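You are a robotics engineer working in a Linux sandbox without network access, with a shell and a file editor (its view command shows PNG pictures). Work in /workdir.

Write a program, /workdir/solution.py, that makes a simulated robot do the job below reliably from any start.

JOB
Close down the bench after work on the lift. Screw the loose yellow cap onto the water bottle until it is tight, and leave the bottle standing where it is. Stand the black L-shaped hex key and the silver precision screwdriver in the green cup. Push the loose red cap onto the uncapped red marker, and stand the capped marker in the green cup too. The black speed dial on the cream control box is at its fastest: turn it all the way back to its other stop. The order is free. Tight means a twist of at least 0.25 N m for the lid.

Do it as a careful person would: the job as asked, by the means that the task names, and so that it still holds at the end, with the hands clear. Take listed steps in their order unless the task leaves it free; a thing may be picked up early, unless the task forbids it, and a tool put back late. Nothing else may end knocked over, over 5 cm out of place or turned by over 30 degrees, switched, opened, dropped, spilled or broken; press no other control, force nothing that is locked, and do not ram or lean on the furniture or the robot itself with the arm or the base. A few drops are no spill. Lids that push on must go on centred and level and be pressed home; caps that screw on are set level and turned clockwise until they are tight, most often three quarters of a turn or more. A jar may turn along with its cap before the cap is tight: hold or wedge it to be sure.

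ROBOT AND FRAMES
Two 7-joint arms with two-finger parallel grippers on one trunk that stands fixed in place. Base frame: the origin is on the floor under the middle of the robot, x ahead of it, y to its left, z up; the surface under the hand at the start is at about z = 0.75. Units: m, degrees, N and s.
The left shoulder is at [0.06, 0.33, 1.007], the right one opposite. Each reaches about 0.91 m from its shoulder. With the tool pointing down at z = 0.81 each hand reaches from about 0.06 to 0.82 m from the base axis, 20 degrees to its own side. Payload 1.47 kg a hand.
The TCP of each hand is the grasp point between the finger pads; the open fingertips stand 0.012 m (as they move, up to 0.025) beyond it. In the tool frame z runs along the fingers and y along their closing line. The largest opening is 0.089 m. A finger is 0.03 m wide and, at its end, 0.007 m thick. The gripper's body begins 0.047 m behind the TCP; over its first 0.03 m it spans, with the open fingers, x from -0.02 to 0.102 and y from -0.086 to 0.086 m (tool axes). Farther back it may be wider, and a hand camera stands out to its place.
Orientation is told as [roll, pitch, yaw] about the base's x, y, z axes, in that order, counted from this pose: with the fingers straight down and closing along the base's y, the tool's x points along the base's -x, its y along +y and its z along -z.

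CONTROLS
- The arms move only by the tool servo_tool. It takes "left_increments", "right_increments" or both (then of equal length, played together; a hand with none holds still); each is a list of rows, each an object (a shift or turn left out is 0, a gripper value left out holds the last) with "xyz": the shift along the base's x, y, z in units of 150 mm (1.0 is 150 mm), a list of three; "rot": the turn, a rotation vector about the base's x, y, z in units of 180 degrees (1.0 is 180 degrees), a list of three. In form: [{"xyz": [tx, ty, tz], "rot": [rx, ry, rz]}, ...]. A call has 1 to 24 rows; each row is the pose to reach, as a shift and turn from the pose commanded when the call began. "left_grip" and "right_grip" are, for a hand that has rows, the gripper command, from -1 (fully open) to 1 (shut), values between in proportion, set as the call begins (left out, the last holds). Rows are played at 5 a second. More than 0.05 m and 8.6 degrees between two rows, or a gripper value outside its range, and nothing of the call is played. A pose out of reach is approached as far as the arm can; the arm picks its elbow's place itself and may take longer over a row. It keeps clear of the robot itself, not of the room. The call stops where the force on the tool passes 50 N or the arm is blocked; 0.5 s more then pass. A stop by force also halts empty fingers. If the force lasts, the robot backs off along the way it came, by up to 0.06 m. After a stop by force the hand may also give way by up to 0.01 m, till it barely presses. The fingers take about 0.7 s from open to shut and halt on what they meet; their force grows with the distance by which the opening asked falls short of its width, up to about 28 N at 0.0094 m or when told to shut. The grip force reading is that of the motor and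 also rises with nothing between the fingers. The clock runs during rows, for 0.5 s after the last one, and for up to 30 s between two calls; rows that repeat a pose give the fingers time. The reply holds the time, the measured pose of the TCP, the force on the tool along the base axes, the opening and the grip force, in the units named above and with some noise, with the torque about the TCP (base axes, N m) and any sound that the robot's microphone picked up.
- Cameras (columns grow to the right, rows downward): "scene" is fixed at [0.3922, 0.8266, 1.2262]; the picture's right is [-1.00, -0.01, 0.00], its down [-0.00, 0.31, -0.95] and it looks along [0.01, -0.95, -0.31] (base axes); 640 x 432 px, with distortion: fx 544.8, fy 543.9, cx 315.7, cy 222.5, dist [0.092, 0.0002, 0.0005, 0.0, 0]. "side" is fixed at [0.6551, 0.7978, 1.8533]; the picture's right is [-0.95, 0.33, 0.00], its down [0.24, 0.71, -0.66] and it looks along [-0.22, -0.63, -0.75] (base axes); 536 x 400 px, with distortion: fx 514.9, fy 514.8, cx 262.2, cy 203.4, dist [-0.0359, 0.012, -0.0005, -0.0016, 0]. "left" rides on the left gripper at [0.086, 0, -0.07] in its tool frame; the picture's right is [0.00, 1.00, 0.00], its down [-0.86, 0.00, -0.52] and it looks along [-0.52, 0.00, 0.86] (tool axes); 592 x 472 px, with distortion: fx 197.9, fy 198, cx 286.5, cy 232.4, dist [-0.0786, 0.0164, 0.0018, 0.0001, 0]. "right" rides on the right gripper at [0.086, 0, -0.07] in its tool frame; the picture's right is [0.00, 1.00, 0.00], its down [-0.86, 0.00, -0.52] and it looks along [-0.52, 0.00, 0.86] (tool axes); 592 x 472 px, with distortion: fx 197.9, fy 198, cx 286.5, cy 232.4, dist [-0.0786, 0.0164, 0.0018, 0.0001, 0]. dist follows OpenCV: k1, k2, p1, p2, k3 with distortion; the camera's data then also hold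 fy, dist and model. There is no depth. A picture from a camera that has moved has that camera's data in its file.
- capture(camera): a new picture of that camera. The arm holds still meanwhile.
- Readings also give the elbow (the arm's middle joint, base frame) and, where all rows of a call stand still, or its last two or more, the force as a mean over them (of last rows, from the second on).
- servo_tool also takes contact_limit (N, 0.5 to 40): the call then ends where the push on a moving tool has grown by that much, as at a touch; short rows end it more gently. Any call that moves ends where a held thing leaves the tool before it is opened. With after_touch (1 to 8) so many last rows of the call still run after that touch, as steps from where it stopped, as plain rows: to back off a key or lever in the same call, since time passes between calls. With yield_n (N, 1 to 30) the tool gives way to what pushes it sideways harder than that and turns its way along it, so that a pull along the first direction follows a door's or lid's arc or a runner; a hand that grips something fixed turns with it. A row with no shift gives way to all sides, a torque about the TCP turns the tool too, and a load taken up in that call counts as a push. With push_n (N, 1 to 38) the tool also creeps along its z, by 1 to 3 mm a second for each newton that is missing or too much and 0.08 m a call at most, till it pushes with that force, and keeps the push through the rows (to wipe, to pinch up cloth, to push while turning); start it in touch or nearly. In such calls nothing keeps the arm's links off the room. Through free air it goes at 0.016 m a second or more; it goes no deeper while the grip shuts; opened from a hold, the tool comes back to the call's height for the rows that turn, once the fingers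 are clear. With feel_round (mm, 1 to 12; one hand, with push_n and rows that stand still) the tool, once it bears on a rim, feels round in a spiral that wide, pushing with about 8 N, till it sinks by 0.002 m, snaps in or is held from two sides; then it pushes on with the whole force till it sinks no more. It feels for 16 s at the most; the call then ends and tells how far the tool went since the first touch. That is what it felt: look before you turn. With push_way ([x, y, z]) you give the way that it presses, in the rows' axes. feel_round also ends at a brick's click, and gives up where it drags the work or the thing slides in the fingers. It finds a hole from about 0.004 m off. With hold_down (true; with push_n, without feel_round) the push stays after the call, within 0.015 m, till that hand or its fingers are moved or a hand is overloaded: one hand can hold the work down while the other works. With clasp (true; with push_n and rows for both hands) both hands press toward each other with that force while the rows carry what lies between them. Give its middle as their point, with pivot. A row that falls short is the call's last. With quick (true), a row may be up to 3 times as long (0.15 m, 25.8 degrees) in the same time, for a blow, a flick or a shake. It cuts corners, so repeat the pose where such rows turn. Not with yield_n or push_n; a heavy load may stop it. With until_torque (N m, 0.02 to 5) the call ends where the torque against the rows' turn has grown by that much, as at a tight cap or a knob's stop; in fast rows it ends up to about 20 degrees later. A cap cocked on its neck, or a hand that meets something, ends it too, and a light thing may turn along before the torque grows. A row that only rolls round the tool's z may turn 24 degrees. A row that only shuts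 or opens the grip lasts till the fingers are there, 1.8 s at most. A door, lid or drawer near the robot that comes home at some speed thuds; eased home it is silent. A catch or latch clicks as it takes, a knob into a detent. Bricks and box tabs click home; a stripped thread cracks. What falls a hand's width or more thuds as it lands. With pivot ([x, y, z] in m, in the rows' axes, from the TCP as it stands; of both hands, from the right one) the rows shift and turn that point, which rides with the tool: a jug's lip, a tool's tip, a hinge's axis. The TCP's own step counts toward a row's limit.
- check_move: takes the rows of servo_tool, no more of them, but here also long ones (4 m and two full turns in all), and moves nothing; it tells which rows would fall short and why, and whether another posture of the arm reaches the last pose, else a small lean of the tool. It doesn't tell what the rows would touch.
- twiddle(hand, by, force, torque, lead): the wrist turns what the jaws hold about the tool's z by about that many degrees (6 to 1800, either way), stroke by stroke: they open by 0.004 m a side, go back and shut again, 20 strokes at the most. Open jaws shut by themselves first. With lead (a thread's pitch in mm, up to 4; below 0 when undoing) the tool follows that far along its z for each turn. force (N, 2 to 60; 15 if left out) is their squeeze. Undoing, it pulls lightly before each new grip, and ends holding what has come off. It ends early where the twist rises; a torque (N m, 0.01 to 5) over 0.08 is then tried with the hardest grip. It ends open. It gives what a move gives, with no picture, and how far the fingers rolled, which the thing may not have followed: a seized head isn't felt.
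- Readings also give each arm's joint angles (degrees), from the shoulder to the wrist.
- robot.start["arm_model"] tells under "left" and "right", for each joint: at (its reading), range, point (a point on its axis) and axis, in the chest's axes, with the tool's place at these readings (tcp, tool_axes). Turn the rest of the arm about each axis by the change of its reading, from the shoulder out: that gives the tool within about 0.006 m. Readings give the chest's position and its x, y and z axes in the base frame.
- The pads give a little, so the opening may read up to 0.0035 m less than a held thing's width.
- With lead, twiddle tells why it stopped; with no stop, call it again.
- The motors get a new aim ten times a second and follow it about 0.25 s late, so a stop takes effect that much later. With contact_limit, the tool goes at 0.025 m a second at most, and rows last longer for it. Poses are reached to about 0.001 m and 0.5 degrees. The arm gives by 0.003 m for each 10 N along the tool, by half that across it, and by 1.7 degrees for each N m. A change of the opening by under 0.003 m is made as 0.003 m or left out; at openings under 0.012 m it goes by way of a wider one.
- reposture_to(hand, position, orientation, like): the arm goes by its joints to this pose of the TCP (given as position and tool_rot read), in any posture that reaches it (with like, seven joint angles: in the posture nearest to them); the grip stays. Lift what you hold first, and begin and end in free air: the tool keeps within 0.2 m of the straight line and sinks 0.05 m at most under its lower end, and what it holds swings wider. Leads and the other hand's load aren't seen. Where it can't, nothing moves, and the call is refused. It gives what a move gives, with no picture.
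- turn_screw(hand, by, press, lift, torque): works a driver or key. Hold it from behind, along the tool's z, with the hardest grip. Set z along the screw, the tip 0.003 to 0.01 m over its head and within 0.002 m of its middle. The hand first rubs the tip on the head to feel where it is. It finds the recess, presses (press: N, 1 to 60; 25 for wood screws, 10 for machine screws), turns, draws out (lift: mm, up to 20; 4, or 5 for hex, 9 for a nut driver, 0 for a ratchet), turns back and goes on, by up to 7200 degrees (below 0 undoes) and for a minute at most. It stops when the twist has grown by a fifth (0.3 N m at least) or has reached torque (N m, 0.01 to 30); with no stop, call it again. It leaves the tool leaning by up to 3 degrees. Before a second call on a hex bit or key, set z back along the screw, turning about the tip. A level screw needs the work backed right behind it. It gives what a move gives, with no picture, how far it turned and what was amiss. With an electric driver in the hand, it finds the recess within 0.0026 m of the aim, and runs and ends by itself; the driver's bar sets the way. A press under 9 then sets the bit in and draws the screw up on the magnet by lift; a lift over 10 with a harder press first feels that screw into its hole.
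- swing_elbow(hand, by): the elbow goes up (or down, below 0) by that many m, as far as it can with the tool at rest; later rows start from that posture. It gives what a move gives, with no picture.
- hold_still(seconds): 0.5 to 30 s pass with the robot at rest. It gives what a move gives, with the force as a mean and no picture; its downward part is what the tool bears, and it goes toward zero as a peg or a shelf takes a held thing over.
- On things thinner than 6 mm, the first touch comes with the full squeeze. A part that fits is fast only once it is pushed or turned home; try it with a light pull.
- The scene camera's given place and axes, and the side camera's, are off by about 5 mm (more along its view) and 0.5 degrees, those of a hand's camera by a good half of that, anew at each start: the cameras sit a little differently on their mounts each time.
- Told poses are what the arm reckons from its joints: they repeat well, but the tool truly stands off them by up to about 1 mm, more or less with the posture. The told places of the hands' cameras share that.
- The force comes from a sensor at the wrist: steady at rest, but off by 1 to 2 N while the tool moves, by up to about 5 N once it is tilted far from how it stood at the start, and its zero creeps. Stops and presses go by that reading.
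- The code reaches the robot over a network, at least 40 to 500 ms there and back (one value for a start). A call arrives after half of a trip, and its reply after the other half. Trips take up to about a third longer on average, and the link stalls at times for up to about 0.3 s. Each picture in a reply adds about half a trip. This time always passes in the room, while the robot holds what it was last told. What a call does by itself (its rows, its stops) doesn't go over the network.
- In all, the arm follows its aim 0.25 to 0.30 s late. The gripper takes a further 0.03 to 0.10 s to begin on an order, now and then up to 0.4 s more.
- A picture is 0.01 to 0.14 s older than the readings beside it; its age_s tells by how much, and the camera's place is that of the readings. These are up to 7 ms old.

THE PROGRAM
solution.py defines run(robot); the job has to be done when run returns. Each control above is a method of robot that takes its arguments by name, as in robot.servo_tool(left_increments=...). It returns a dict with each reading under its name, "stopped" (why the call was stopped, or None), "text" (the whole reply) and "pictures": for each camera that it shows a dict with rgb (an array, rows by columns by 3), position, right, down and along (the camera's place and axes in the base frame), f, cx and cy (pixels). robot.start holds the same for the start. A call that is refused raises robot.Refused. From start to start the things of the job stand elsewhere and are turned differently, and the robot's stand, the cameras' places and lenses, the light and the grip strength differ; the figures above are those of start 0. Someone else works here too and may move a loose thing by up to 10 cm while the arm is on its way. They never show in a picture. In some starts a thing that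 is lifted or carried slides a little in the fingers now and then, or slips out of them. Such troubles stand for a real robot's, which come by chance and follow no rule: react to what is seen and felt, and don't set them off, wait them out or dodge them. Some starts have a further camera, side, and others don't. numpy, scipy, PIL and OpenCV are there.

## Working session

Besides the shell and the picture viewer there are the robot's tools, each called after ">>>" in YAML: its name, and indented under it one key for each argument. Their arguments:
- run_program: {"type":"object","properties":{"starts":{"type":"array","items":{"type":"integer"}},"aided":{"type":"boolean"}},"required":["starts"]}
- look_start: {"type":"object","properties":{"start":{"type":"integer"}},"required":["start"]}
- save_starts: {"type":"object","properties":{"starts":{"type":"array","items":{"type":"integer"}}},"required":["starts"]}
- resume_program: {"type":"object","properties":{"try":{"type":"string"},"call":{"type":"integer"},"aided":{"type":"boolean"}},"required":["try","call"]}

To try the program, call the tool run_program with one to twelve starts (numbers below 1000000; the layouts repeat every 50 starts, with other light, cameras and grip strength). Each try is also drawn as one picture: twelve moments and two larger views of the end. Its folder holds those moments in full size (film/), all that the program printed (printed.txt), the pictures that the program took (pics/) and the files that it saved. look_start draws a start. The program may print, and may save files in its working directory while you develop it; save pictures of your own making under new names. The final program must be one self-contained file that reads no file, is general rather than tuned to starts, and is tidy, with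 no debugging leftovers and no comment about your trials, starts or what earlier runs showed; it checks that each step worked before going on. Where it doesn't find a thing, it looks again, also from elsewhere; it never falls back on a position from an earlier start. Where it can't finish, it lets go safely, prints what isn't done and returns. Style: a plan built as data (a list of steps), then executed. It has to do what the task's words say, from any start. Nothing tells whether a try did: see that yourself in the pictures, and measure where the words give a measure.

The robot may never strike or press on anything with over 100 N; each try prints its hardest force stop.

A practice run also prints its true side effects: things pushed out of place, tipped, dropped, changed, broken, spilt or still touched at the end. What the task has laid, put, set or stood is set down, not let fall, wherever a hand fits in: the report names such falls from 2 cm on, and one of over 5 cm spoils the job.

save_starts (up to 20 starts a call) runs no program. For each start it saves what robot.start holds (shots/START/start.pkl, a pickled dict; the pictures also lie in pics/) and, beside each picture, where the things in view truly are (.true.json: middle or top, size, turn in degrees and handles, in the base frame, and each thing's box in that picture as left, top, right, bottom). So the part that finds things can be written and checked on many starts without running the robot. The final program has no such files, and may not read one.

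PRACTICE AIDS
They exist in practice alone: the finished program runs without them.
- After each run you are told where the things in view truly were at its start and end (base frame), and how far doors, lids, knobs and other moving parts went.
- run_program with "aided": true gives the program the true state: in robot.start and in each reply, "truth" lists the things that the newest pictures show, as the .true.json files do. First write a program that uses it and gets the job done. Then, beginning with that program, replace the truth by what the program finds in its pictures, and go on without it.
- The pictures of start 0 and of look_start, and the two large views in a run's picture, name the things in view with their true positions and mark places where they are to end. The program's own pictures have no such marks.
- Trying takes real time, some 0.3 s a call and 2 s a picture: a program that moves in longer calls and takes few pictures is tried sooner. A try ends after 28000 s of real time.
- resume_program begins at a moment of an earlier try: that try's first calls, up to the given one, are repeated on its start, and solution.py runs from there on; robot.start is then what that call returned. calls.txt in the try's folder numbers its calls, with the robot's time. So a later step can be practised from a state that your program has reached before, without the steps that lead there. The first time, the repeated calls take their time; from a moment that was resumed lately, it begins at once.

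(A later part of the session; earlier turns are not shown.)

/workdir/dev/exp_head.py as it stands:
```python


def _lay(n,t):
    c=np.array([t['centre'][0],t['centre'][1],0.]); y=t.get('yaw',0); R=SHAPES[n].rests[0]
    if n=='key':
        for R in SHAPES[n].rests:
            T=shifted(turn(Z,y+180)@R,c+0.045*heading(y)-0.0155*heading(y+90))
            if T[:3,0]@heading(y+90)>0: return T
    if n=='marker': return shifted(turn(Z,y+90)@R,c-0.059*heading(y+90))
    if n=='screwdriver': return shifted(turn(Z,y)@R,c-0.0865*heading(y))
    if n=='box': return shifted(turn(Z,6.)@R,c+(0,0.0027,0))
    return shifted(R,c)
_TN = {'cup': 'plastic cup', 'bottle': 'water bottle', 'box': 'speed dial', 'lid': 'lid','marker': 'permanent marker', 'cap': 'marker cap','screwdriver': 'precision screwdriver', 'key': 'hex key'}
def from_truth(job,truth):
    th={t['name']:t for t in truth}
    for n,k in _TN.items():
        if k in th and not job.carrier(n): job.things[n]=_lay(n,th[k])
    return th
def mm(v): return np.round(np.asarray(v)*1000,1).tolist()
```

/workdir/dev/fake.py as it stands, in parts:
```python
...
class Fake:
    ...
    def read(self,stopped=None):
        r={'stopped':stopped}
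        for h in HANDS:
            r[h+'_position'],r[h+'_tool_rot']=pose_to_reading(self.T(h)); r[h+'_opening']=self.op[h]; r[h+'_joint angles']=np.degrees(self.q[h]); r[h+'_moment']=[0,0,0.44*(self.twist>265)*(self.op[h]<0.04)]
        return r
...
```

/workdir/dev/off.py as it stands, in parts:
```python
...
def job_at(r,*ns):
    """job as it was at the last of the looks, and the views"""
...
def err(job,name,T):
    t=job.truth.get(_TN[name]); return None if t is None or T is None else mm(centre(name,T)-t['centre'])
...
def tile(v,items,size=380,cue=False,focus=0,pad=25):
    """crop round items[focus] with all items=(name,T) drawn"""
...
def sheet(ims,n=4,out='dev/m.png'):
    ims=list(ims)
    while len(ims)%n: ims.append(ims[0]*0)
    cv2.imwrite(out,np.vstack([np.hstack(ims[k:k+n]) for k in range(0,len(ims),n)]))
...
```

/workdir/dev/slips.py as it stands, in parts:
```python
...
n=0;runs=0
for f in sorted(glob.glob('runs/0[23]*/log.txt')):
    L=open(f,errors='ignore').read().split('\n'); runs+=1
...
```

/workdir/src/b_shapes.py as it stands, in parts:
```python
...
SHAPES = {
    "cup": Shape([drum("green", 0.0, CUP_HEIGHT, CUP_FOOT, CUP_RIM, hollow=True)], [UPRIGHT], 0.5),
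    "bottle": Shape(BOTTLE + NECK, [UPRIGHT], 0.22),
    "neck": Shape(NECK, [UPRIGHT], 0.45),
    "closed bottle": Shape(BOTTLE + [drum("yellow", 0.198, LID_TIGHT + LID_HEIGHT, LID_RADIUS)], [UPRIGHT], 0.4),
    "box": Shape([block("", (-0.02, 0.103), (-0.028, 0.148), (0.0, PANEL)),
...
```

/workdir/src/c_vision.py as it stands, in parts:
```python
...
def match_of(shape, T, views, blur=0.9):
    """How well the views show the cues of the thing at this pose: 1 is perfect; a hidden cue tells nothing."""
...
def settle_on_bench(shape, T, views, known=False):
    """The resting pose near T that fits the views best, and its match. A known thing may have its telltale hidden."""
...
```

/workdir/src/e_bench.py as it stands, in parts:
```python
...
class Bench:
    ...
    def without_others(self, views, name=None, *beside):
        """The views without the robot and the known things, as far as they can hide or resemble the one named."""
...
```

>>> run_program:
  starts: [111,112,121,122,123,124,125,126,127,128]
  aided: true

```text
start 111: the program ran to its end; ended at 560 s after 258 calls; force stops 0; side effects: none; picture: runs/038_start111/film.png
truly, at the start (base frame, m): water bottle middle [0.422, 0.104, 0.856], turned -179.0 degrees; hex key middle [0.385, 0.318, 0.752], turned -4.0 degrees; plastic cup middle [0.534, 0.126, 0.8], turned -66.0 degrees; permanent marker middle [0.449, 0.0, 0.759], turned -90.0 degrees; precision screwdriver middle [0.331, -0.288, 0.759], turned 93.0 degrees; speed dial middle [0.742, -0.003, 0.804], turned to 70.0 degrees (shut 0.0, open 70.0); marker cap middle [0.37, 0.161, 0.773], turned -90.0 degrees
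truly, at the end (base frame, m): water bottle middle [0.422, 0.105, 0.856], turned -179.0 degrees; hex key middle [0.529, 0.142, 0.801], turned -79.0 degrees; plastic cup middle [0.534, 0.126, 0.8], turned -66.0 degrees; permanent marker middle [0.524, 0.12, 0.813], turned 128.0 degrees; precision screwdriver middle [0.543, 0.123, 0.837], turned 102.0 degrees; speed dial middle [0.742, -0.003, 0.804], turned to -0.0 degrees (shut 0.0, open 70.0); network plug tab middle [0.434, -0.659, 0.77], turned to -0.0 degrees (shut 0.0, open 14.0); network plug middle [0.434, -0.658, 0.762], turned -174.0 degrees; ctrl key middle [0.43, -0.701, 0.774], slid to -0.0 (shut 0.0, open 0.002); shift key middle [0.449, -0.708, 0.774], slid to -0.0 (shut 0.0, open 0.002); fn key middle [0.432, -0.722, 0.774], slid to -0.0 (shut 0.0, open 0.002); caps key middle [0.467, -0.701, 0.774], slid to -0.0 (shut 0.0, open 0.002); tab key middle [0.485, -0.697, 0.774], slid to -0.0 (shut 0.0, open 0.002); backtick key middle [0.503, -0.69, 0.774], slid to -0.0 (shut 0.0, open 0.002); esc key middle [0.519, -0.688, 0.774], slid to -0.0 (shut 0.0, open 0.002); lid middle [0.422, 0.105, 0.96], turned 137.0 degrees
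truly, parts that move: speed dial turns from 0 (shut) to 70 (open) degrees: 70 at the start, -0 to 70 on the way, -0 at the end; power switch turns from 0 (shut) to 20 (open) degrees: 20 at the start, 20 to 20 on the way, 20 at the end; down button slides from 0 (shut) to 3 (open) mm: -0 at the start, -0 to -0 on the way, -0 at the end; probe button slides from 0 (shut) to 3 (open) mm: -0 at the start, -0 to -0 on the way, -0 at the end; up button slides from 0 (shut) to 3 (open) mm: -0 at the start, -0 to -0 on the way, -0 at the end; cycle button slides from 0 (shut) to 3 (open) mm: -0 at the start, -0 to -0 on the way, -0 at the end; emergency stop slides from 0 (shut) to 7 (open) mm: 0 at the start, 0 to 0 on the way, 0 at the end; tab key slides from 0 (shut) to 2 (open) mm: -0 at the start, -0 to -0 on the way, -0 at the end
done: screw the lid onto the bottle
done: turn the speed dial to slow
done: stand the hex key in the cup
done: stand the screwdriver in the cup
done: push the cap onto the marker
done: stand the marker in the cup

start 112: the program ran to its end; ended at 538 s after 269 calls; force stops 0; side effects: none; picture: runs/038_start112/film.png
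truly, at the start (base frame, m): water bottle middle [0.458, -0.058, 0.856], turned 1.0 degrees; hex key middle [0.556, 0.257, 0.752], turned -95.0 degrees; plastic cup middle [0.489, 0.143, 0.8], turned -73.0 degrees; permanent marker middle [0.449, 0.05, 0.759], turned -90.0 degrees; precision screwdriver middle [0.36, -0.194, 0.759], turned -132.0 degrees; speed dial middle [0.742, 0.047, 0.804], turned to 70.0 degrees (shut 0.0, open 70.0); marker cap middle [0.37, 0.211, 0.773], turned -90.0 degrees
truly, at the end (base frame, m): water bottle middle [0.459, -0.058, 0.856], turned 0.0 degrees; hex key middle [0.505, 0.153, 0.801], turned -157.0 degrees; plastic cup middle [0.489, 0.143, 0.8], turned -73.0 degrees; permanent marker middle [0.482, 0.149, 0.813], turned -11.0 degrees; precision screwdriver middle [0.482, 0.13, 0.837], turned -122.0 degrees; speed dial middle [0.744, 0.046, 0.804], turned to 0.0 degrees (shut 0.0, open 70.0); network plug tab middle [0.434, -0.609, 0.77], turned to -0.0 degrees (shut 0.0, open 14.0); network plug middle [0.434, -0.608, 0.762], turned -174.0 degrees; ctrl key middle [0.43, -0.651, 0.774], slid to -0.0 (shut 0.0, open 0.002); fn key middle [0.432, -0.672, 0.774], slid to -0.0 (shut 0.0, open 0.002); shift key middle [0.449, -0.658, 0.774], slid to -0.0 (shut 0.0, open 0.002); caps key middle [0.467, -0.651, 0.774], slid to -0.0 (shut 0.0, open 0.002); super key middle [0.434, -0.69, 0.774], slid to -0.0 (shut 0.0, open 0.002); tab key middle [0.485, -0.647, 0.774], slid to -0.0 (shut 0.0, open 0.002); z key middle [0.452, -0.688, 0.774], slid to -0.0 (shut 0.0, open 0.002); a key middle [0.47, -0.677, 0.774], slid to -0.0 (shut 0.0, open 0.002)
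truly, parts that move: speed dial turns from 0 (shut) to 70 (open) degrees: 70 at the start, -0 to 70 on the way, 0 at the end; power switch turns from 0 (shut) to 20 (open) degrees: 20 at the start, 20 to 20 on the way, 20 at the end; down button slides from 0 (shut) to 3 (open) mm: -0 at the start, -0 to -0 on the way, -0 at the end; backtick key slides from 0 (shut) to 2 (open) mm: -0 at the start, -0 to -0 on the way, -0 at the end; ctrl key slides from 0 (shut) to 2 (open) mm: -0 at the start, -0 to -0 on the way, -0 at the end; probe button slides from 0 (shut) to 3 (open) mm: -0 at the start, -0 to -0 on the way, -0 at the end; up button slides from 0 (shut) to 3 (open) mm: -0 at the start, -0 to -0 on the way, -0 at the end; cycle button slides from 0 (shut) to 3 (open) mm: -0 at the start, -0 to -0 on the way, -0 at the end
stand the hex key in the cup: the key slipped from the fingers
done: screw the lid onto the bottle
done: turn the speed dial to slow
done: stand the hex key in the cup
done: stand the screwdriver in the cup
done: push the cap onto the marker
done: stand the marker in the cup

start 121: the program ran to its end; ended at 658 s after 325 calls; force stops 0; side effects: none; picture: runs/038_start121/film.png
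truly, at the start (base frame, m): water bottle middle [0.409, -0.022, 0.856], turned 173.0 degrees; hex key middle [0.543, 0.213, 0.752], turned 148.0 degrees; plastic cup middle [0.57, 0.1, 0.8], turned -90.0 degrees; permanent marker middle [0.449, 0.05, 0.759], turned -90.0 degrees; precision screwdriver middle [0.499, -0.219, 0.759], turned 139.0 degrees; speed dial middle [0.742, 0.047, 0.804], turned to 70.0 degrees (shut 0.0, open 70.0); marker cap middle [0.37, 0.211, 0.773], turned -90.0 degrees
truly, at the end (base frame, m): water bottle middle [0.408, -0.022, 0.856], turned 173.0 degrees; hex key middle [0.582, 0.11, 0.8], turned 144.0 degrees; plastic cup middle [0.57, 0.1, 0.8], turned -90.0 degrees; permanent marker middle [0.554, 0.102, 0.813], turned -113.0 degrees; precision screwdriver middle [0.568, 0.086, 0.837], turned -31.0 degrees; speed dial middle [0.741, 0.047, 0.804], turned to 0.1 degrees (shut 0.0, open 70.0); network plug tab middle [0.434, -0.609, 0.77], turned to -0.0 degrees (shut 0.0, open 14.0); network plug middle [0.434, -0.608, 0.762], turned -174.0 degrees; ctrl key middle [0.43, -0.651, 0.774], slid to -0.0 (shut 0.0, open 0.002); fn key middle [0.432, -0.672, 0.774], slid to -0.0 (shut 0.0, open 0.002); shift key middle [0.449, -0.658, 0.774], slid to -0.0 (shut 0.0, open 0.002); caps key middle [0.467, -0.651, 0.774], slid to -0.0 (shut 0.0, open 0.002); super key middle [0.434, -0.69, 0.774], slid to -0.0 (shut 0.0, open 0.002); tab key middle [0.485, -0.647, 0.774], slid to -0.0 (shut 0.0, open 0.002); z key middle [0.452, -0.688, 0.774], slid to -0.0 (shut 0.0, open 0.002); a key middle [0.47, -0.677, 0.774], slid to -0.0 (shut 0.0, open 0.002)
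truly, parts that move: speed dial turns from 0 (shut) to 70 (open) degrees: 70 at the start, -0 to 70 on the way, 0.1 at the end; power switch turns from 0 (shut) to 20 (open) degrees: 20 at the start, 20 to 20 on the way, 20 at the end; down button slides from 0 (shut) to 3 (open) mm: -0 at the start, -0 to -0 on the way, -0 at the end; backtick key slides from 0 (shut) to 2 (open) mm: -0 at the start, -0 to -0 on the way, -0 at the end; ctrl key slides from 0 (shut) to 2 (open) mm: -0 at the start, -0 to -0 on the way, -0 at the end; probe button slides from 0 (shut) to 3 (open) mm: -0 at the start, -0 to -0 on the way, -0 at the end; up button slides from 0 (shut) to 3 (open) mm: -0 at the start, -0 to -0 on the way, -0 at the end; cycle button slides from 0 (shut) to 3 (open) mm: -0 at the start, -0 to -0 on the way, -0 at the end
screw the lid onto the bottle: the lid slipped from the fingers
stand the hex key in the cup: the key slipped from the fingers
stand the hex key in the cup: the key slipped from the fingers
done: screw the lid onto the bottle
done: turn the speed dial to slow
done: stand the hex key in the cup
done: stand the screwdriver in the cup
done: push the cap onto the marker
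done: stand the marker in the cup

start 122: the program ran to its end; ended at 511 s after 246 calls; force stops 0; side effects: none; picture: runs/038_start122/film.png
truly, at the start (base frame, m): water bottle middle [0.557, 0.175, 0.856], turned 83.0 degrees; hex key middle [0.375, 0.351, 0.752], turned 106.0 degrees; plastic cup middle [0.393, -0.06, 0.8], turned -70.0 degrees; permanent marker middle [0.449, 0.05, 0.759], turned -90.0 degrees; precision screwdriver middle [0.561, -0.292, 0.759], turned 26.0 degrees; speed dial middle [0.742, 0.047, 0.804], turned to 70.0 degrees (shut 0.0, open 70.0); marker cap middle [0.37, 0.211, 0.773], turned -90.0 degrees; usb stick middle [0.614, -0.067, 0.754], turned -20.0 degrees
truly, at the end (base frame, m): water bottle middle [0.557, 0.175, 0.856], turned 82.0 degrees; hex key middle [0.381, -0.07, 0.801], turned 9.0 degrees; plastic cup middle [0.393, -0.06, 0.8], turned -70.0 degrees; permanent marker middle [0.407, -0.066, 0.813], turned 58.0 degrees; precision screwdriver middle [0.395, -0.038, 0.841], turned 57.0 degrees; speed dial middle [0.742, 0.046, 0.804], turned to -0.0 degrees (shut 0.0, open 70.0); network plug tab middle [0.434, -0.609, 0.77], turned to -0.0 degrees (shut 0.0, open 14.0); network plug middle [0.434, -0.608, 0.762], turned -174.0 degrees; ctrl key middle [0.43, -0.651, 0.774], slid to -0.0 (shut 0.0, open 0.002); fn key middle [0.432, -0.672, 0.774], slid to -0.0 (shut 0.0, open 0.002); shift key middle [0.449, -0.658, 0.774], slid to -0.0 (shut 0.0, open 0.002); caps key middle [0.467, -0.651, 0.774], slid to -0.0 (shut 0.0, open 0.002); super key middle [0.434, -0.69, 0.774], slid to -0.0 (shut 0.0, open 0.002); tab key middle [0.485, -0.647, 0.774], slid to -0.0 (shut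 0.0, open 0.002); z key middle [0.452, -0.688, 0.774], slid to -0.0 (shut 0.0, open 0.002); a key middle [0.47, -0.677, 0.774], slid to -0.0 (shut 0.0, open 0.002)
truly, parts that move: speed dial turns from 0 (shut) to 70 (open) degrees: 70 at the start, -0 to 70 on the way, -0 at the end; power switch turns from 0 (shut) to 20 (open) degrees: 20 at the start, 20 to 20 on the way, 20 at the end; down button slides from 0 (shut) to 3 (open) mm: -0 at the start, -0 to -0 on the way, -0 at the end; backtick key slides from 0 (shut) to 2 (open) mm: -0 at the start, -0 to -0 on the way, -0 at the end; ctrl key slides from 0 (shut) to 2 (open) mm: -0 at the start, -0 to -0 on the way, -0 at the end; probe button slides from 0 (shut) to 3 (open) mm: -0 at the start, -0 to -0 on the way, -0 at the end; up button slides from 0 (shut) to 3 (open) mm: -0 at the start, -0 to -0 on the way, -0 at the end; cycle button slides from 0 (shut) to 3 (open) mm: -0 at the start, -0 to -0 on the way, -0 at the end
done: screw the lid onto the bottle
done: turn the speed dial to slow
done: stand the hex key in the cup
done: stand the screwdriver in the cup
done: push the cap onto the marker
done: stand the marker in the cup

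start 123: the program ran to its end; ended at 671 s after 273 calls; force stops 0; side effects: none; picture: runs/038_start123/film.png
truly, at the start (base frame, m): water bottle middle [0.534, -0.057, 0.856], turned -26.0 degrees; hex key middle [0.417, 0.141, 0.752], turned 137.0 degrees; plastic cup middle [0.539, 0.222, 0.8], turned -167.0 degrees; permanent marker middle [0.499, 0.05, 0.759], turned -90.0 degrees; precision screwdriver middle [0.628, -0.282, 0.759], turned -30.0 degrees; speed dial middle [0.792, 0.047, 0.804], turned to 70.0 degrees (shut 0.0, open 70.0); marker cap middle [0.42, 0.211, 0.773], turned -90.0 degrees
truly, at the end (base frame, m): water bottle middle [0.534, -0.057, 0.856], turned -26.0 degrees; hex key middle [0.554, 0.233, 0.802], turned -116.0 degrees; plastic cup middle [0.538, 0.222, 0.8], turned -167.0 degrees; permanent marker middle [0.537, 0.237, 0.813], turned 77.0 degrees; precision screwdriver middle [0.521, 0.227, 0.834], turned 144.0 degrees; speed dial middle [0.792, 0.047, 0.804], turned to -0.0 degrees (shut 0.0, open 70.0); network plug tab middle [0.484, -0.609, 0.77], turned to -0.0 degrees (shut 0.0, open 14.0); network plug middle [0.484, -0.608, 0.762], turned -174.0 degrees; ctrl key middle [0.48, -0.651, 0.774], slid to -0.0 (shut 0.0, open 0.002); fn key middle [0.482, -0.672, 0.774], slid to -0.0 (shut 0.0, open 0.002); shift key middle [0.499, -0.658, 0.774], slid to -0.0 (shut 0.0, open 0.002); super key middle [0.484, -0.69, 0.774], slid to -0.0 (shut 0.0, open 0.002); caps key middle [0.517, -0.651, 0.774], slid to -0.0 (shut 0.0, open 0.002); z key middle [0.502, -0.688, 0.774], slid to -0.0 (shut 0.0, open 0.002); alt key middle [0.486, -0.709, 0.774], slid to -0.0 (shut 0.0, open 0.002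); tab key middle [0.535, -0.647, 0.774], slid to -0.0 (shut 0.0, open 0.002)
truly, parts that move: speed dial turns from 0 (shut) to 70 (open) degrees: 70 at the start, -0 to 70 on the way, -0 at the end; network plug tab turns from 0 (shut) to 14 (open) degrees: -0 at the start, -0 to -0 on the way, -0 at the end; down button slides from 0 (shut) to 3 (open) mm: -0 at the start, -0 to -0 on the way, -0 at the end; power switch turns from 0 (shut) to 20 (open) degrees: 20 at the start, 20 to 20 on the way, 20 at the end; probe button slides from 0 (shut) to 3 (open) mm: -0 at the start, -0 to -0 on the way, -0 at the end; up button slides from 0 (shut) to 3 (open) mm: -0 at the start, -0 to -0 on the way, -0 at the end; cycle button slides from 0 (shut) to 3 (open) mm: -0 at the start, -0 to -0 on the way, -0 at the end; emergency stop slides from 0 (shut) to 7 (open) mm: 0 at the start, 0 to 0 on the way, 0 at the end
done: screw the lid onto the bottle
done: turn the speed dial to slow
done: stand the hex key in the cup
done: stand the screwdriver in the cup
done: push the cap onto the marker
done: stand the marker in the cup

start 124: the program ran to its end; ended at 537 s after 247 calls; force stops 0; side effects: none; picture: runs/038_start124/film.png
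truly, at the start (base frame, m): water bottle middle [0.352, -0.143, 0.856], turned -31.0 degrees; hex key middle [0.434, 0.435, 0.752], turned 39.0 degrees; plastic cup middle [0.524, 0.25, 0.8], turned 132.0 degrees; permanent marker middle [0.449, 0.05, 0.759], turned -90.0 degrees; precision screwdriver middle [0.312, -0.297, 0.759], turned -90.0 degrees; speed dial middle [0.742, 0.047, 0.804], turned to 70.0 degrees (shut 0.0, open 70.0); marker cap middle [0.37, 0.211, 0.773], turned -90.0 degrees; usb stick middle [0.614, -0.067, 0.754], turned -20.0 degrees; lid middle [0.65, -0.15, 0.756], turned -90.0 degrees
truly, at the end (base frame, m): water bottle middle [0.352, -0.143, 0.856], turned -33.0 degrees; hex key middle [0.524, 0.245, 0.796], turned 89.0 degrees; plastic cup middle [0.524, 0.25, 0.8], turned 132.0 degrees; permanent marker middle [0.527, 0.271, 0.818], turned -177.0 degrees; precision screwdriver middle [0.533, 0.245, 0.837], turned 13.0 degrees; speed dial middle [0.742, 0.047, 0.804], turned to 0.0 degrees (shut 0.0, open 70.0); network plug tab middle [0.434, -0.609, 0.77], turned to -0.0 degrees (shut 0.0, open 14.0); network plug middle [0.434, -0.608, 0.762], turned -174.0 degrees; ctrl key middle [0.43, -0.651, 0.774], slid to -0.0 (shut 0.0, open 0.002); fn key middle [0.432, -0.672, 0.774], slid to -0.0 (shut 0.0, open 0.002); shift key middle [0.449, -0.658, 0.774], slid to -0.0 (shut 0.0, open 0.002); caps key middle [0.467, -0.651, 0.774], slid to -0.0 (shut 0.0, open 0.002); super key middle [0.434, -0.69, 0.774], slid to -0.0 (shut 0.0, open 0.002); tab key middle [0.485, -0.647, 0.774], slid to -0.0 (shut 0.0, open 0.002); z key middle [0.452, -0.688, 0.774], slid to -0.0 (shut 0.0, open 0.002); a key middle [0.47, -0.677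, 0.774], slid to -0.0 (shut 0.0, open 0.002)
truly, parts that move: speed dial turns from 0 (shut) to 70 (open) degrees: 70 at the start, -0 to 70 on the way, 0 at the end; power switch turns from 0 (shut) to 20 (open) degrees: 20 at the start, 20 to 20 on the way, 20 at the end; down button slides from 0 (shut) to 3 (open) mm: -0 at the start, -0 to -0 on the way, -0 at the end; backtick key slides from 0 (shut) to 2 (open) mm: -0 at the start, -0 to -0 on the way, -0 at the end; ctrl key slides from 0 (shut) to 2 (open) mm: -0 at the start, -0 to -0 on the way, -0 at the end; probe button slides from 0 (shut) to 3 (open) mm: -0 at the start, -0 to -0 on the way, -0 at the end; up button slides from 0 (shut) to 3 (open) mm: -0 at the start, -0 to -0 on the way, -0 at the end; cycle button slides from 0 (shut) to 3 (open) mm: -0 at the start, -0 to -0 on the way, -0 at the end
done: screw the lid onto the bottle
done: turn the speed dial to slow
done: stand the hex key in the cup
done: stand the screwdriver in the cup
done: push the cap onto the marker
done: stand the marker in the cup

start 125: the program ran to its end; ended at 577 s after 252 calls; force stops 0; side effects: none; picture: runs/038_start125/film.png
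truly, at the start (base frame, m): water bottle middle [0.465, 0.033, 0.856], turned -28.0 degrees; hex key middle [0.497, 0.409, 0.752], turned 152.0 degrees; plastic cup middle [0.596, 0.185, 0.8], turned -147.0 degrees; permanent marker middle [0.499, 0.1, 0.759], turned -90.0 degrees; precision screwdriver middle [0.523, -0.253, 0.759], turned 174.0 degrees; speed dial middle [0.792, 0.097, 0.804], turned to 70.0 degrees (shut 0.0, open 70.0); marker cap middle [0.42, 0.261, 0.773], turned -90.0 degrees
truly, at the end (base frame, m): water bottle middle [0.464, 0.032, 0.856], turned -29.0 degrees; hex key middle [0.588, 0.198, 0.799], turned -28.0 degrees; plastic cup middle [0.596, 0.185, 0.8], turned -147.0 degrees; permanent marker middle [0.611, 0.171, 0.814], turned 104.0 degrees; precision screwdriver middle [0.577, 0.198, 0.837], turned -168.0 degrees; speed dial middle [0.792, 0.097, 0.804], turned to 0.0 degrees (shut 0.0, open 70.0); network plug tab middle [0.484, -0.559, 0.77], turned to -0.0 degrees (shut 0.0, open 14.0); ctrl key middle [0.48, -0.601, 0.774], slid to -0.0 (shut 0.0, open 0.002); network plug middle [0.484, -0.558, 0.762], turned -174.0 degrees; fn key middle [0.482, -0.622, 0.774], slid to -0.0 (shut 0.0, open 0.002); shift key middle [0.499, -0.608, 0.774], slid to -0.0 (shut 0.0, open 0.002); super key middle [0.484, -0.64, 0.774], slid to -0.0 (shut 0.0, open 0.002); caps key middle [0.517, -0.601, 0.774], slid to -0.0 (shut 0.0, open 0.002); alt key middle [0.486, -0.659, 0.774], slid to -0.0 (shut 0.0, open 0.002); z key middle [0.502, -0.638, 0.774], slid to -0.0 (shut 0.0, open 0.002); a key middle [0.52, -0.627, 0.774], slid to -0.0 (shut 0.0, open 0.002)
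truly, parts that move: speed dial turns from 0 (shut) to 70 (open) degrees: 70 at the start, -0 to 70 on the way, 0 at the end; ctrl key slides from 0 (shut) to 2 (open) mm: -0 at the start, -0 to -0 on the way, -0 at the end; caps key slides from 0 (shut) to 2 (open) mm: -0 at the start, -0 to -0 on the way, -0 at the end; shift key slides from 0 (shut) to 2 (open) mm: -0 at the start, -0 to -0 on the way, -0 at the end; tab key slides from 0 (shut) to 2 (open) mm: -0 at the start, -0 to -0 on the way, -0 at the end; backtick key slides from 0 (shut) to 2 (open) mm: -0 at the start, -0 to -0 on the way, -0 at the end; fn key slides from 0 (shut) to 2 (open) mm: -0 at the start, -0 to -0 on the way, -0 at the end; one key slides from 0 (shut) to 2 (open) mm: -0 at the start, -0 to -0 on the way, -0 at the end
done: screw the lid onto the bottle
done: turn the speed dial to slow
done: stand the hex key in the cup
done: stand the screwdriver in the cup
done: push the cap onto the marker
done: stand the marker in the cup

start 126: the program ran to its end; ended at 500 s after 235 calls; force stops 0; side effects: none; picture: runs/038_start126/film.png
truly, at the start (base frame, m): water bottle middle [0.412, -0.042, 0.856], turned 97.0 degrees; hex key middle [0.528, 0.25, 0.752], turned -168.0 degrees; plastic cup middle [0.429, 0.119, 0.8], turned 99.0 degrees; permanent marker middle [0.449, 0.05, 0.759], turned -90.0 degrees; precision screwdriver middle [0.462, -0.248, 0.759], turned 59.0 degrees; speed dial middle [0.742, 0.047, 0.804], turned to 70.0 degrees (shut 0.0, open 70.0); marker cap middle [0.37, 0.211, 0.773], turned -90.0 degrees
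truly, at the end (base frame, m): water bottle middle [0.412, -0.042, 0.856], turned 97.0 degrees; hex key middle [0.434, 0.112, 0.798], turned 35.0 degrees; plastic cup middle [0.43, 0.121, 0.8], turned 99.0 degrees; permanent marker middle [0.419, 0.134, 0.813], turned -161.0 degrees; precision screwdriver middle [0.435, 0.107, 0.837], turned -103.0 degrees; speed dial middle [0.744, 0.045, 0.804], turned to 0.0 degrees (shut 0.0, open 70.0); network plug tab middle [0.434, -0.609, 0.77], turned to -0.0 degrees (shut 0.0, open 14.0); network plug middle [0.434, -0.608, 0.762], turned -174.0 degrees; ctrl key middle [0.43, -0.651, 0.774], slid to -0.0 (shut 0.0, open 0.002); fn key middle [0.432, -0.672, 0.774], slid to -0.0 (shut 0.0, open 0.002); shift key middle [0.449, -0.658, 0.774], slid to -0.0 (shut 0.0, open 0.002); caps key middle [0.467, -0.651, 0.774], slid to -0.0 (shut 0.0, open 0.002); super key middle [0.434, -0.69, 0.774], slid to -0.0 (shut 0.0, open 0.002); tab key middle [0.485, -0.647, 0.774], slid to -0.0 (shut 0.0, open 0.002); z key middle [0.452, -0.688, 0.774], slid to -0.0 (shut 0.0, open 0.002); a key middle [0.47, -0.677, 0.774], slid to -0.0 (shut 0.0, open 0.002)
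truly, parts that move: speed dial turns from 0 (shut) to 70 (open) degrees: 70 at the start, -0 to 70 on the way, 0 at the end; power switch turns from 0 (shut) to 20 (open) degrees: 20 at the start, 20 to 20 on the way, 20 at the end; down button slides from 0 (shut) to 3 (open) mm: -0 at the start, -0 to -0 on the way, -0 at the end; backtick key slides from 0 (shut) to 2 (open) mm: -0 at the start, -0 to -0 on the way, -0 at the end; ctrl key slides from 0 (shut) to 2 (open) mm: -0 at the start, -0 to -0 on the way, -0 at the end; tab key slides from 0 (shut) to 2 (open) mm: -0 at the start, -0 to -0 on the way, -0 at the end; probe button slides from 0 (shut) to 3 (open) mm: -0 at the start, -0 to -0 on the way, -0 at the end; up button slides from 0 (shut) to 3 (open) mm: -0 at the start, -0 to -0 on the way, -0 at the end
done: screw the lid onto the bottle
done: turn the speed dial to slow
done: stand the hex key in the cup
done: stand the screwdriver in the cup
done: push the cap onto the marker
done: stand the marker in the cup

start 127: the program ran to its end; ended at 542 s after 257 calls; force stops 0; side effects: none; picture: runs/038_start127/film.png
truly, at the start (base frame, m): water bottle middle [0.327, -0.205, 0.856], turned -137.0 degrees; hex key middle [0.437, -0.024, 0.752], turned 98.0 degrees; plastic cup middle [0.41, 0.146, 0.8], turned -8.0 degrees; permanent marker middle [0.399, 0.05, 0.759], turned -90.0 degrees; precision screwdriver middle [0.501, -0.278, 0.759], turned -35.0 degrees; speed dial middle [0.692, 0.047, 0.804], turned to 70.0 degrees (shut 0.0, open 70.0); marker cap middle [0.32, 0.211, 0.773], turned -90.0 degrees; short test block middle [0.6, 0.25, 0.787], turned -93.0 degrees; usb stick middle [0.564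, -0.067, 0.754], turned -20.0 degrees; down button middle [0.688, 0.123, 0.798], slid to -0.0 (shut 0.0, open 0.003); probe button middle [0.691, 0.09, 0.798], slid to -0.0 (shut 0.0, open 0.003); power switch middle [0.692, 0.168, 0.798], turned to 20.0 degrees (shut 0.0, open 20.0); up button middle [0.716, 0.126, 0.798], slid to -0.0 (shut 0.0, open 0.003); cycle button middle [0.72, 0.093, 0.798], slid to -0.0 (shut 0.0, open 0.003)
truly, at the end (base frame, m): water bottle middle [0.327, -0.206, 0.856], turned -137.0 degrees; hex key middle [0.402, 0.16, 0.802], turned -28.0 degrees; plastic cup middle [0.41, 0.146, 0.8], turned -8.0 degrees; permanent marker middle [0.399, 0.135, 0.813], turned -77.0 degrees; precision screwdriver middle [0.424, 0.141, 0.837], turned 153.0 degrees; speed dial middle [0.692, 0.047, 0.804], turned to -0.0 degrees (shut 0.0, open 70.0); network plug tab middle [0.384, -0.609, 0.77], turned to -0.0 degrees (shut 0.0, open 14.0); lid middle [0.327, -0.206, 0.96], turned 172.0 degrees; network plug middle [0.384, -0.608, 0.762], turned -174.0 degrees; ctrl key middle [0.38, -0.651, 0.774], slid to -0.0 (shut 0.0, open 0.002); shift key middle [0.399, -0.658, 0.774], slid to -0.0 (shut 0.0, open 0.002); fn key middle [0.382, -0.672, 0.774], slid to -0.0 (shut 0.0, open 0.002); caps key middle [0.417, -0.651, 0.774], slid to -0.0 (shut 0.0, open 0.002); tab key middle [0.435, -0.647, 0.774], slid to -0.0 (shut 0.0, open 0.002); super key middle [0.384, -0.69, 0.774], slid to -0.0 (shut 0.0, open 0.002); backtick key middle [0.453, -0.64, 0.774], slid to -0.0 (shut 0.0, open 0.002)
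truly, parts that move: speed dial turns from 0 (shut) to 70 (open) degrees: 70 at the start, -0 to 70 on the way, -0 at the end; down button slides from 0 (shut) to 3 (open) mm: -0 at the start, -0 to -0 on the way, -0 at the end; probe button slides from 0 (shut) to 3 (open) mm: -0 at the start, -0 to -0 on the way, -0 at the end; power switch turns from 0 (shut) to 20 (open) degrees: 20 at the start, 20 to 20 on the way, 20 at the end; up button slides from 0 (shut) to 3 (open) mm: -0 at the start, -0 to -0 on the way, -0 at the end; cycle button slides from 0 (shut) to 3 (open) mm: -0 at the start, -0 to -0 on the way, -0 at the end; emergency stop slides from 0 (shut) to 7 (open) mm: 0 at the start, 0 to 0 on the way, 0 at the end; backtick key slides from 0 (shut) to 2 (open) mm: -0 at the start, -0 to -0 on the way, -0 at the end
stand the screwdriver in the cup: the screwdriver slipped from the fingers
done: screw the lid onto the bottle
done: turn the speed dial to slow
done: stand the hex key in the cup
done: stand the screwdriver in the cup
done: push the cap onto the marker
done: stand the marker in the cup

start 128: the program ran to its end; ended at 610 s after 273 calls; force stops 0; side effects: none; picture: runs/038_start128/film.png
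truly, at the start (base frame, m): water bottle middle [0.613, 0.044, 0.856], turned -100.0 degrees; hex key middle [0.449, 0.337, 0.752], turned 150.0 degrees; plastic cup middle [0.609, 0.231, 0.8], turned 169.0 degrees; permanent marker middle [0.499, 0.0, 0.759], turned -90.0 degrees; precision screwdriver middle [0.492, -0.296, 0.759], turned 75.0 degrees; speed dial middle [0.792, -0.003, 0.804], turned to 70.0 degrees (shut 0.0, open 70.0); marker cap middle [0.42, 0.161, 0.773], turned -90.0 degrees
truly, at the end (base frame, m): water bottle middle [0.614, 0.043, 0.856], turned -99.0 degrees; hex key middle [0.626, 0.239, 0.801], turned -166.0 degrees; plastic cup middle [0.609, 0.231, 0.8], turned 169.0 degrees; permanent marker middle [0.63, 0.23, 0.818], turned -114.0 degrees; precision screwdriver middle [0.609, 0.213, 0.834], turned -78.0 degrees; speed dial middle [0.792, -0.003, 0.804], turned to 0.0 degrees (shut 0.0, open 70.0); network plug tab middle [0.484, -0.659, 0.77], turned to -0.0 degrees (shut 0.0, open 14.0); network plug middle [0.484, -0.658, 0.762], turned -174.0 degrees; ctrl key middle [0.48, -0.701, 0.774], slid to -0.0 (shut 0.0, open 0.002); shift key middle [0.499, -0.708, 0.774], slid to -0.0 (shut 0.0, open 0.002); caps key middle [0.517, -0.701, 0.774], slid to -0.0 (shut 0.0, open 0.002); tab key middle [0.535, -0.697, 0.774], slid to -0.0 (shut 0.0, open 0.002); backtick key middle [0.553, -0.69, 0.774], slid to -0.0 (shut 0.0, open 0.002)
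truly, parts that move: speed dial turns from 0 (shut) to 70 (open) degrees: 70 at the start, -0 to 70 on the way, 0 at the end; power switch turns from 0 (shut) to 20 (open) degrees: 20 at the start, 20 to 20 on the way, 20 at the end; down button slides from 0 (shut) to 3 (open) mm: -0 at the start, -0 to -0 on the way, -0 at the end; probe button slides from 0 (shut) to 3 (open) mm: -0 at the start, -0 to -0 on the way, -0 at the end; up button slides from 0 (shut) to 3 (open) mm: -0 at the start, -0 to -0 on the way, -0 at the end; cycle button slides from 0 (shut) to 3 (open) mm: -0 at the start, -0 to -0 on the way, -0 at the end; emergency stop slides from 0 (shut) to 7 (open) mm: 0 at the start, 0 to 0 on the way, 0 at the end; caps key slides from 0 (shut) to 2 (open) mm: -0 at the start, -0 to -0 on the way, -0 at the end
done: screw the lid onto the bottle
done: turn the speed dial to slow
done: stand the hex key in the cup
done: stand the screwdriver in the cup
done: push the cap onto the marker
done: stand the marker in the cup
```

```bash
cd /workdir; dev/N 038 | cut -c1-150 | grep -v "mouth\|set_down" | head -60; (timeout 550 python dev/surv.py $(cd runs; ls -d 037_*) > /tmp/f1.txt 2>&1 &) ; timeout 550 python dev/surv.py $(cd runs; ls -d 038_start12*) > /tmp/f2.txt 2>&1; sleep 45; cat /tmp/f1.txt /tmp/f2.txt
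```

```text
== 038_start111 133  True 265 twist 0.42   wall 552 cpu 67
   {'push_cap': 2, 'feel_round': 1, 'close_in': 6, 'aim_over_cup': 3, 'grip_lid': 1}
== 038_start112 135  True 266 twist 0.44   wall 532 cpu 69
 96 192 TROUBLE the key slipped from the fingers
  big 224 440 load cap match 0.69 at [605.0, -228.0, 885.0] err [-0.2, -7.6, -5.2] tilt 57/52 grip [-3.7, 0.3, 56.9]
   {'push_cap': 1, 'feel_round': 0, 'close_in': 6, 'aim_over_cup': 4, 'grip_lid': 1}
== 038_start121 179  True 265 twist 0.44   wall 614 cpu 98
 27 63 TROUBLE the lid slipped from the fingers
137 281 TROUBLE the key slipped from the fingers
161 328 . l 24 rows {} -> [512.1,236.3,928.2] op 0.0 F [0.8,1,0.5] M [
162 332 TROUBLE the key slipped from the fingers
192 392 NO ROUTE right 0
  big 282 563 load marker match 0.86 at [614.0, -134.0, 985.0] err [0.0, 1.6, 6.5] dyaw -166.2 grip [-28.1, -0.0, 10
   {'push_cap': 1, 'feel_round': 1, 'close_in': 8, 'aim_over_cup': 5, 'grip_lid': 1}
== 038_start122 119  True 263 twist 0.40   wall 521 cpu 72
== 038_start123 127  True 263 twist 0.41   wall 624 cpu 69
  big 159 396 load screwdriver match 0.41 at [569.0, 219.0, 958.0] err [1.2, -0.5, 5.4] tilt 4/88 grip [78.1, -0.3, 
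   {'push_cap': 1, 'feel_round': 1, 'close_in': 6, 'aim_over_cup': 5, 'grip_lid': 1}
== 038_start124 121  True 265 twist 0.42   wall 530 cpu 63
  big 142 309 load screwdriver match 0.40 at [549.0, 243.0, 960.0] err [-0.2, 0.3, 5.5] tilt 6/85 grip [62.3, 0.9, 1
  big 245 530 in cup capped marker sure 0.49 at [534.0, 254.0, 811.0] err [6.9, -17.1, -7.0] tilt 22/7
  big 245 530 in cup screwdriver sure 0.32 at [516.0, 258.0, 840.0] err [-16.9, 13.3, 2.6] tilt 3/90
   {'push_cap': 1, 'feel_round': 1, 'close_in': 5, 'aim_over_cup': 4, 'grip_lid': 1}
== 038_start125 123  True 263 twist 0.41   wall 551 cpu 74
  big 145 341 load screwdriver match 0.65 at [616.0, 205.0, 962.0] err [0.6, -0.1, 8.3] tilt 8/84 grip [72.9, 0.9, 8
== 038_start126 112  True 264 twist 0.40   wall 492 cpu 79
== 038_start127 132  True 263 twist 0.41   wall 539 cpu 72
128 290 TROUBLE the screwdriver slipped from the fingers
  big 158 356 load screwdriver match 0.52 at [438.0, 149.0, 960.0] err [0.4, -0.3, 5.2] tilt 6/84 grip [72.7, 0.5, 8
== 038_start128 131  True 263 twist 0.40   wall 607 cpu 88
  big 14 30 found bottle at [611.0, 34.0, 856.0] err [-1.8, -10.1, 0.5] tilt 0/0
  big 33 82 refit bottle at [613.0, 38.0, 856.0] err [0.4, -5.6, 0.5] tilt 0/0
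  big 33 82 neck at [613.0, 38.0, 856.0] err [0.4, -5.6, 0.5] tilt 0/0
  big 170 392 load screwdriver match 0.54 at [635.0, 215.0, 962.0] err [0.3, 0.6, 6.4] tilt 6/99 grip [66.6, -3.1, 9
   {'push_cap': 1, 'feel_round': 1, 'close_in': 7, 'aim_over_cup': 4, 'grip_lid': 1}
037_start111 cup 0.91 box 0.71 bot 0.47 ERR7 mar 0.63 lid 0.92 cap 0.82 scr 0.72 key 0.75(0.39@43,0)
037_start112 cup 0.92 box 0.69 bot 0.58 mar 0.60 lid 0.92 cap 0.78 scr 0.56 key 0.81(0.40@76,2)
037_start113 cup 0.93 box 0.71 bot 0.53 mar 0.58 lid 0.94 cap 0.84 scr 0.69(0.29@87,15) key 0.80(0.33@43,0)
037_start114 cup 0.95 box 0.77 bot 0.50 mar 0.68 lid 0.91 cap 0.77 scr 0.77 key 0.81(0.35@47,-54)
037_start115 cup 0.89 box 0.78 bot 0.51 mar 0.55 lid 0.92 cap 0.80 scr 0.67 key 0.80(0.36@39,0)
037_start116 cup 0.87 box 0.69 bot 0.52 mar 0.68 lid 0.92 cap 0.80 scr 0.59 key 0.77(0.40@48,4)
037_start117 cup 0.93 box 0.67 bot 0.52 mar 0.58 lid 0.92 cap 0.81 scr 0.67 key 0.77(0.39@57,-59)
037_start118 cup 0.92 box 0.72 bot 0.57 mar 0.57 lid 0.88 cap 0.85 scr 0.78(0.25@87,15) key 0.73(0.40@44,0)
037_start119 cup 0.94 box 0.67 bot 0.58 mar 0.67 lid 0.92 cap 0.81 scr 0.74 key 0.82(0.40@49,4)
037_start120 cup 0.94 box 0.71 bot 0.56 mar 0.64 lid 0.92 cap 0.87 scr 0.74 key 0.82(0.23@49,-59)
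038_start121 cup 0.91 box 0.65 bot 0.47 mar 0.56 lid 0.92 cap 0.79 scr 0.71 key 0.78(0.50@44,4)
038_start122 cup 0.91 box 0.69 bot 0.60 mar 0.66 lid 0.93 cap 0.82 scr 0.74 key 0.78(0.35@49,-59)
038_start123 cup 0.91 box 0.69 bot 0.48 mar 0.57 lid 0.93 cap 0.78 scr 0.65 key 0.77(0.40@48,4)
038_start124 cup 0.87 box 0.71 bot 0.34 mar 0.64 lid 0.89 cap 0.78 scr 0.69(0.31@87,20) key 0.62(0.42@44,4)
038_start125 cup 0.94 box 0.66 bot 0.56 mar 0.62 lid 0.92 cap 0.75 scr 0.74 key 0.79(0.33@55,-54)
038_start126 cup 0.91 box 0.68 bot 0.56 mar 0.57 lid 0.93 cap 0.74 scr 0.71 key 0.78(0.32@49,-59)
038_start127 cup 0.92 box 0.78 bot 0.47 mar 0.60 lid 0.92 cap 0.79 scr 0.70 key 0.68
038_start128 cup 0.76 box 0.69 bot 0.46 ERR10 mar 0.69 lid 0.92 cap 0.83 scr 0.63 key 0.79(0.43@49,0)
```

```bash
cd /workdir; ls -d runs/0[23]*/s000.pkl | sed 's/runs\///; s/\/s000.pkl//' | awk -F_ '{a[$2]=$0} END{for(k in a) print a[k]}' | sort | grep -v "^03[78]" > /tmp/all.txt; wc -l /tmp/all.txt; (python dev/surv.py $(awk 'NR%2' /tmp/all.txt) > /tmp/f1.txt 2>&1 &) ; timeout 570 python dev/surv.py $(awk 'NR%2==0' /tmp/all.txt) > /tmp/f2.txt 2>&1; sleep 5; cat /tmp/f1.txt /tmp/f2.txt | wc -l; cat /tmp/f1.txt /tmp/f2.txt | grep -o "scr [^k]*" | sort | awk '{printf "%s; ", $0}' | sed 's/scr //g'; echo; cat /tmp/f1.txt /tmp/f2.txt | grep -o "key .*" | sort | head -12 | awk '{printf "%s; ", $0}'; grep -h "NONE\|Error" /tmp/f1.txt /tmp/f2.txt
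```

```text
69 /tmp/all.txt
56
0.57(0.30@86,15) ; 0.61(0.29@87,15) ; 0.62 ; 0.62 ; 0.62 ; 0.62 ; 0.62(0.32@81,15) ; 0.65 ; 0.65 ; 0.65 ; 0.65 ; 0.65 ; 0.65 ; 0.66 ; 0.66 ; 0.66(0.30@87,15) ; 0.67 ; 0.67 ; 0.67 ; 0.67 ; 0.67(0.30@86,16) ; 0.67(0.31@81,15) ; 0.68 ; 0.68(0.29@87,15) ; 0.68(0.33@87,15) ; 0.69 ; 0.69 ; 0.69 ERR33 ; 0.69(0.29@87,15) ; 0.70 ; 0.70 ; 0.70 ; 0.70 ; 0.70 ; 0.71 ; 0.71(0.29@86,15) ; 0.71(0.30@82,14) ; 0.72 ; 0.72 ; 0.72 ; 0.72 ; 0.72 ; 0.72 ; 0.73 ; 0.73 ; 0.74 ; 0.74 ; 0.74 ; 0.75 ; 0.75 ; 0.75 ; 0.76 ; 0.77 ; 0.77 ; 0.78 ; 0.78 ; 
key 0.61(0.31@44,-59); key 0.70(0.41@43,0); key 0.72(0.54@73,10); key 0.73(0.30@47,-59); key 0.74(0.39@39,0); key 0.74(0.43@39,9); key 0.74(0.46@39,9); key 0.75; key 0.75; key 0.75(0.31@49,-54); key 0.75(0.34@44,-54); key 0.75(0.39@48,4); 
```

```bash
cd /workdir; grep -h "ERR[0-9][0-9]" /tmp/f1.txt /tmp/f2.txt | cut -c1-160; echo; grep -a "refit .* None\|found .* None" runs/03*/log.txt | grep -v "037_start11[12]" | sed 's/runs\///; s/\/log.txt//' | cut -c1-110 | head -40; echo; grep -c "" /dev/null; for f in runs/03*/log.txt; do awk -v f=$f '/found cup/{print f, $1; exit}' $f; done | awk '$2>14' | head -20
```

```text
030_start24 cup 0.91 box 0.71 bot 0.38 mar 0.64 lid 0.91 cap 0.86 scr 0.69 ERR33 key 0.81
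034_start71 cup 0.92 box 0.70 bot 0.48 ERR10 mar 0.59 lid 0.91 cap 0.82 scr 0.65 key 0.75(0.56@44,4)

030_start21:117   269      found lid None (true [0.511, -0.212, 0.766])
030_start21:166   370      found lid None (true [0.511, -0.212, 0.766])
030_start21:212   461      found lid None (true [0.511, -0.212, 0.766])
030_start21:424   935      found lid None (true [0.511, -0.212, 0.766])
030_start21:469  1027      found lid None (true [0.511, -0.212, 0.766])
030_start21:518  1125      found lid None (true [0.511, -0.212, 0.766])
030_start21:564  1217      found lid None (true [0.511, -0.212, 0.766])
031_start50:224   475    found marker None (true [0.62, 0.06, 0.759])
031_start50:242   514    found marker None (true [0.62, 0.06, 0.759])
031_start50:260   555    found marker None (true [0.62, 0.06, 0.759])
031_start53:214   579     found key None (true [0.488, 0.412, 0.752])
031_start53:241   630     refit key None (true [0.548, 0.425, 0.752])
031_start53:314   801     found key None (true [0.538, 0.454, 0.752])
031_start53:401   990     found key None (true [0.544, 0.451, 0.752])
033_start69:129   276      found key None (true [0.465, 0.125, 0.752])
036_start109:107   218     refit key None (true [0.438, 0.311, 0.752])
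036_start109:145   287     refit key None (true [0.447, 0.321, 0.752])

0
runs/035_start77/log.txt 20
runs/037_start111/log.txt 38
```

```bash
cd /workdir; W=150 dev/L 036_start109 "^ *9[0-9] " 48 | grep -v "found [clbms]\|clutter"; cat > /tmp/t.py <<'E'
exec(open('dev/off.py').read())
ims=[]
for n in (107,145):
    job,vs=job_at('036_start109',n); T=job.things['key']; v=job.without_others(vs,'key')
    F,m=settle_on_bench(SHAPES['key'],T,v,known=True); print(n,m,match_of(SHAPES['key'],F,v),match_of(SHAPES['key'].telltale,F,v),err(job,'key',T),err(job,'key',F))
    ims+=[tile(v[0],[('key',T),('key',F)],pad=60),tile(v[0],[('key',F)],cue=True,pad=60)]
sheet(ims,4,'/tmp/a.png')
E
python /tmp/t.py
```

```text
 90  186  close_in left key
 91  186  refit key at [429,302,753] err [-1.8,0.5,0.8] dyaw 0.0
 94  191  refit key at [429,302,753] err [-2,-0.1,0.8] dyaw -0.3
 98  198  . l 8 rows {push_n: 3,push_way: [-0,-0,-1]} -> [416.5,291.4,775.7] op 13.7 F [-1.9,0.6,3.3] M [-0.08,-0.05,-0.03] 
 99  200  . l 1 rows {left_grip: 1.0} -> [418.3,290.2,779.5] op 0.0 F [-3.2,-1.4,14.3] M [-0.04,-0.14,-0.02] 
106  218  close_in right key
107  218  refit key None (true [0.438,0.311,0.752])
108  221  . r 5 rows {} -> [407.9,295.5,884.8] op 21.6 F [-0.4,0.1,-0.5] M [-0.01,-0.04,0] None  [row 3 (row 3: the arm is stretched; short by 0.018 m
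108  221  survey
114  226  get_clear left
115  226  NO ROUTE left 1
115  226  get_clear right
131  267  close_in left key
132  267  refit key at [437,312,753] err [-1.3,0.7,0.8] dyaw 0.4
135  272  refit key at [436,312,753] err [-1.8,0.5,0.8] dyaw 0.2
139  279  . l 8 rows {push_n: 3,push_way: [-0,-0,-1]} -> [423.6,302.1,775.8] op 12.7 F [-1.2,0.6,3] M [-0.11,-0.06,-0.02] 
140  280  . l 1 rows {left_grip: 1.0} -> [425.4,301.1,779.1] op 0.0 F [-2.6,-1.6,11.8] M [-0.1,-0.16,-0.02] 
144  287  close_in left key
145  287  refit key None (true [0.447,0.321,0.752])
146  290  survey
162  322  close_in left key
163  322  refit key at [446,322,753] err [-1.2,0.5,0.8] dyaw 0.1
166  326  refit key at [445,321,753] err [-1.6,0.3,0.8] dyaw -0.1
170  334  . l 8 rows {push_n: 3,push_way: [-0,-0,-1]} -> [438.4,308,778.1] op 12.7 F [-2.3,0.4,3.1] M [-0.05,-0.07,-0.07] 
171  335  . l 1 rows {left_grip: 1.0} -> [438.6,307.8,777.9] op 6.0 F [-1.7,0,2.6] M [-0.01,-0.06,-0.04] 
172  336  slide left
175  340  . l 3 rows {cl: 3.0} -> [425.6,367.6,778] op 6.0 F [-1.8,-0.3,0.5] M [-0.05,-0.21,-0.14] ST2 the force  []
178  343  refit key at [439,374,752] err [-0.7,0.2,0] dyaw -0.4
183  366  close_in left key
184  366  refit key at [438,373,752] err [-1.6,-0.6,0] dyaw -0.6
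187  370  refit key at [438,373,752] err [-1.9,-0.7,0] dyaw -0.4
191  377  . l 8 rows {push_n: 3,push_way: [-0,-0,-1]} -> [408.3,411.2,777.1] op 13.2 F [-0.1,1.1,2.9] M [-0.2,0.09,-0.12] 
192  378  . l 1 rows {left_grip: 1.0} -> [408.1,411.1,776.9] op 6.0 F [-0.9,0.8,3.3] M [-0.15,0.05,-0.07] 
193  380  aim_over_cup left
202  393  load key match 0.85 at [433,196,917] err [0.9,0.3,-1.6] tilt 20/72 grip [43.8,-0.4,84.3] [-0.68,0,-0.73]
202  393  refit cup at [429,184,800] err [1.1,-0.5,0] tilt 0/0
206  404  . l 14 rows {cl: 2.0} -> [430,183.2,853.9] op 6.0 F [-0.9,-0.3,0.3] M [0.02,-0.14,-0.06] ST13 the force  []
209  407  check_in_cup key left
214  417  refit cup at [428,185,800] err [-0.4,-0.2,0] tilt 0/0
214  417  in cup key sure 0.53 at [432,192,798] err [-1.1,0.6,-0.7] tilt 21/68
214  417 stand_in_cup screwdriver
214  417  take screwdriver
222  447  close_in right screwdriver
223  447  refit screwdriver at [407,-196,758] err [0.6,-1.2,-0.5] dyaw 0.5
226  452  refit screwdriver at [406,-197,758] err [0.2,-1.8,-0.5] dyaw 0.5
229  457  . r 1 rows {right_grip: 1.0} -> [408.7,-226.3,781] op 16.1 F [-0.4,0,-1.6] M [0.16,-0.08,-0.05] 
230  459  aim_over_cup right
237  473  load screwdriver match 0.59 at [442,165,959] err [-1.2,-0.3,3.2] tilt 6/85 grip [73.2,-1,90.9] [-0.76,0.01,-0.65]
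107 0.03988644346049413 0.03988644346049413 0.4503964344348091 [-9.0, -9.1, 0.8] [-9.8, -8.6, 0.8]
145 0.17044281951146933 0.05380812212652199 0.5398953461841817 [-10.8, -9.5, 0.8] [-11.9, -9.1, 0.8]
```

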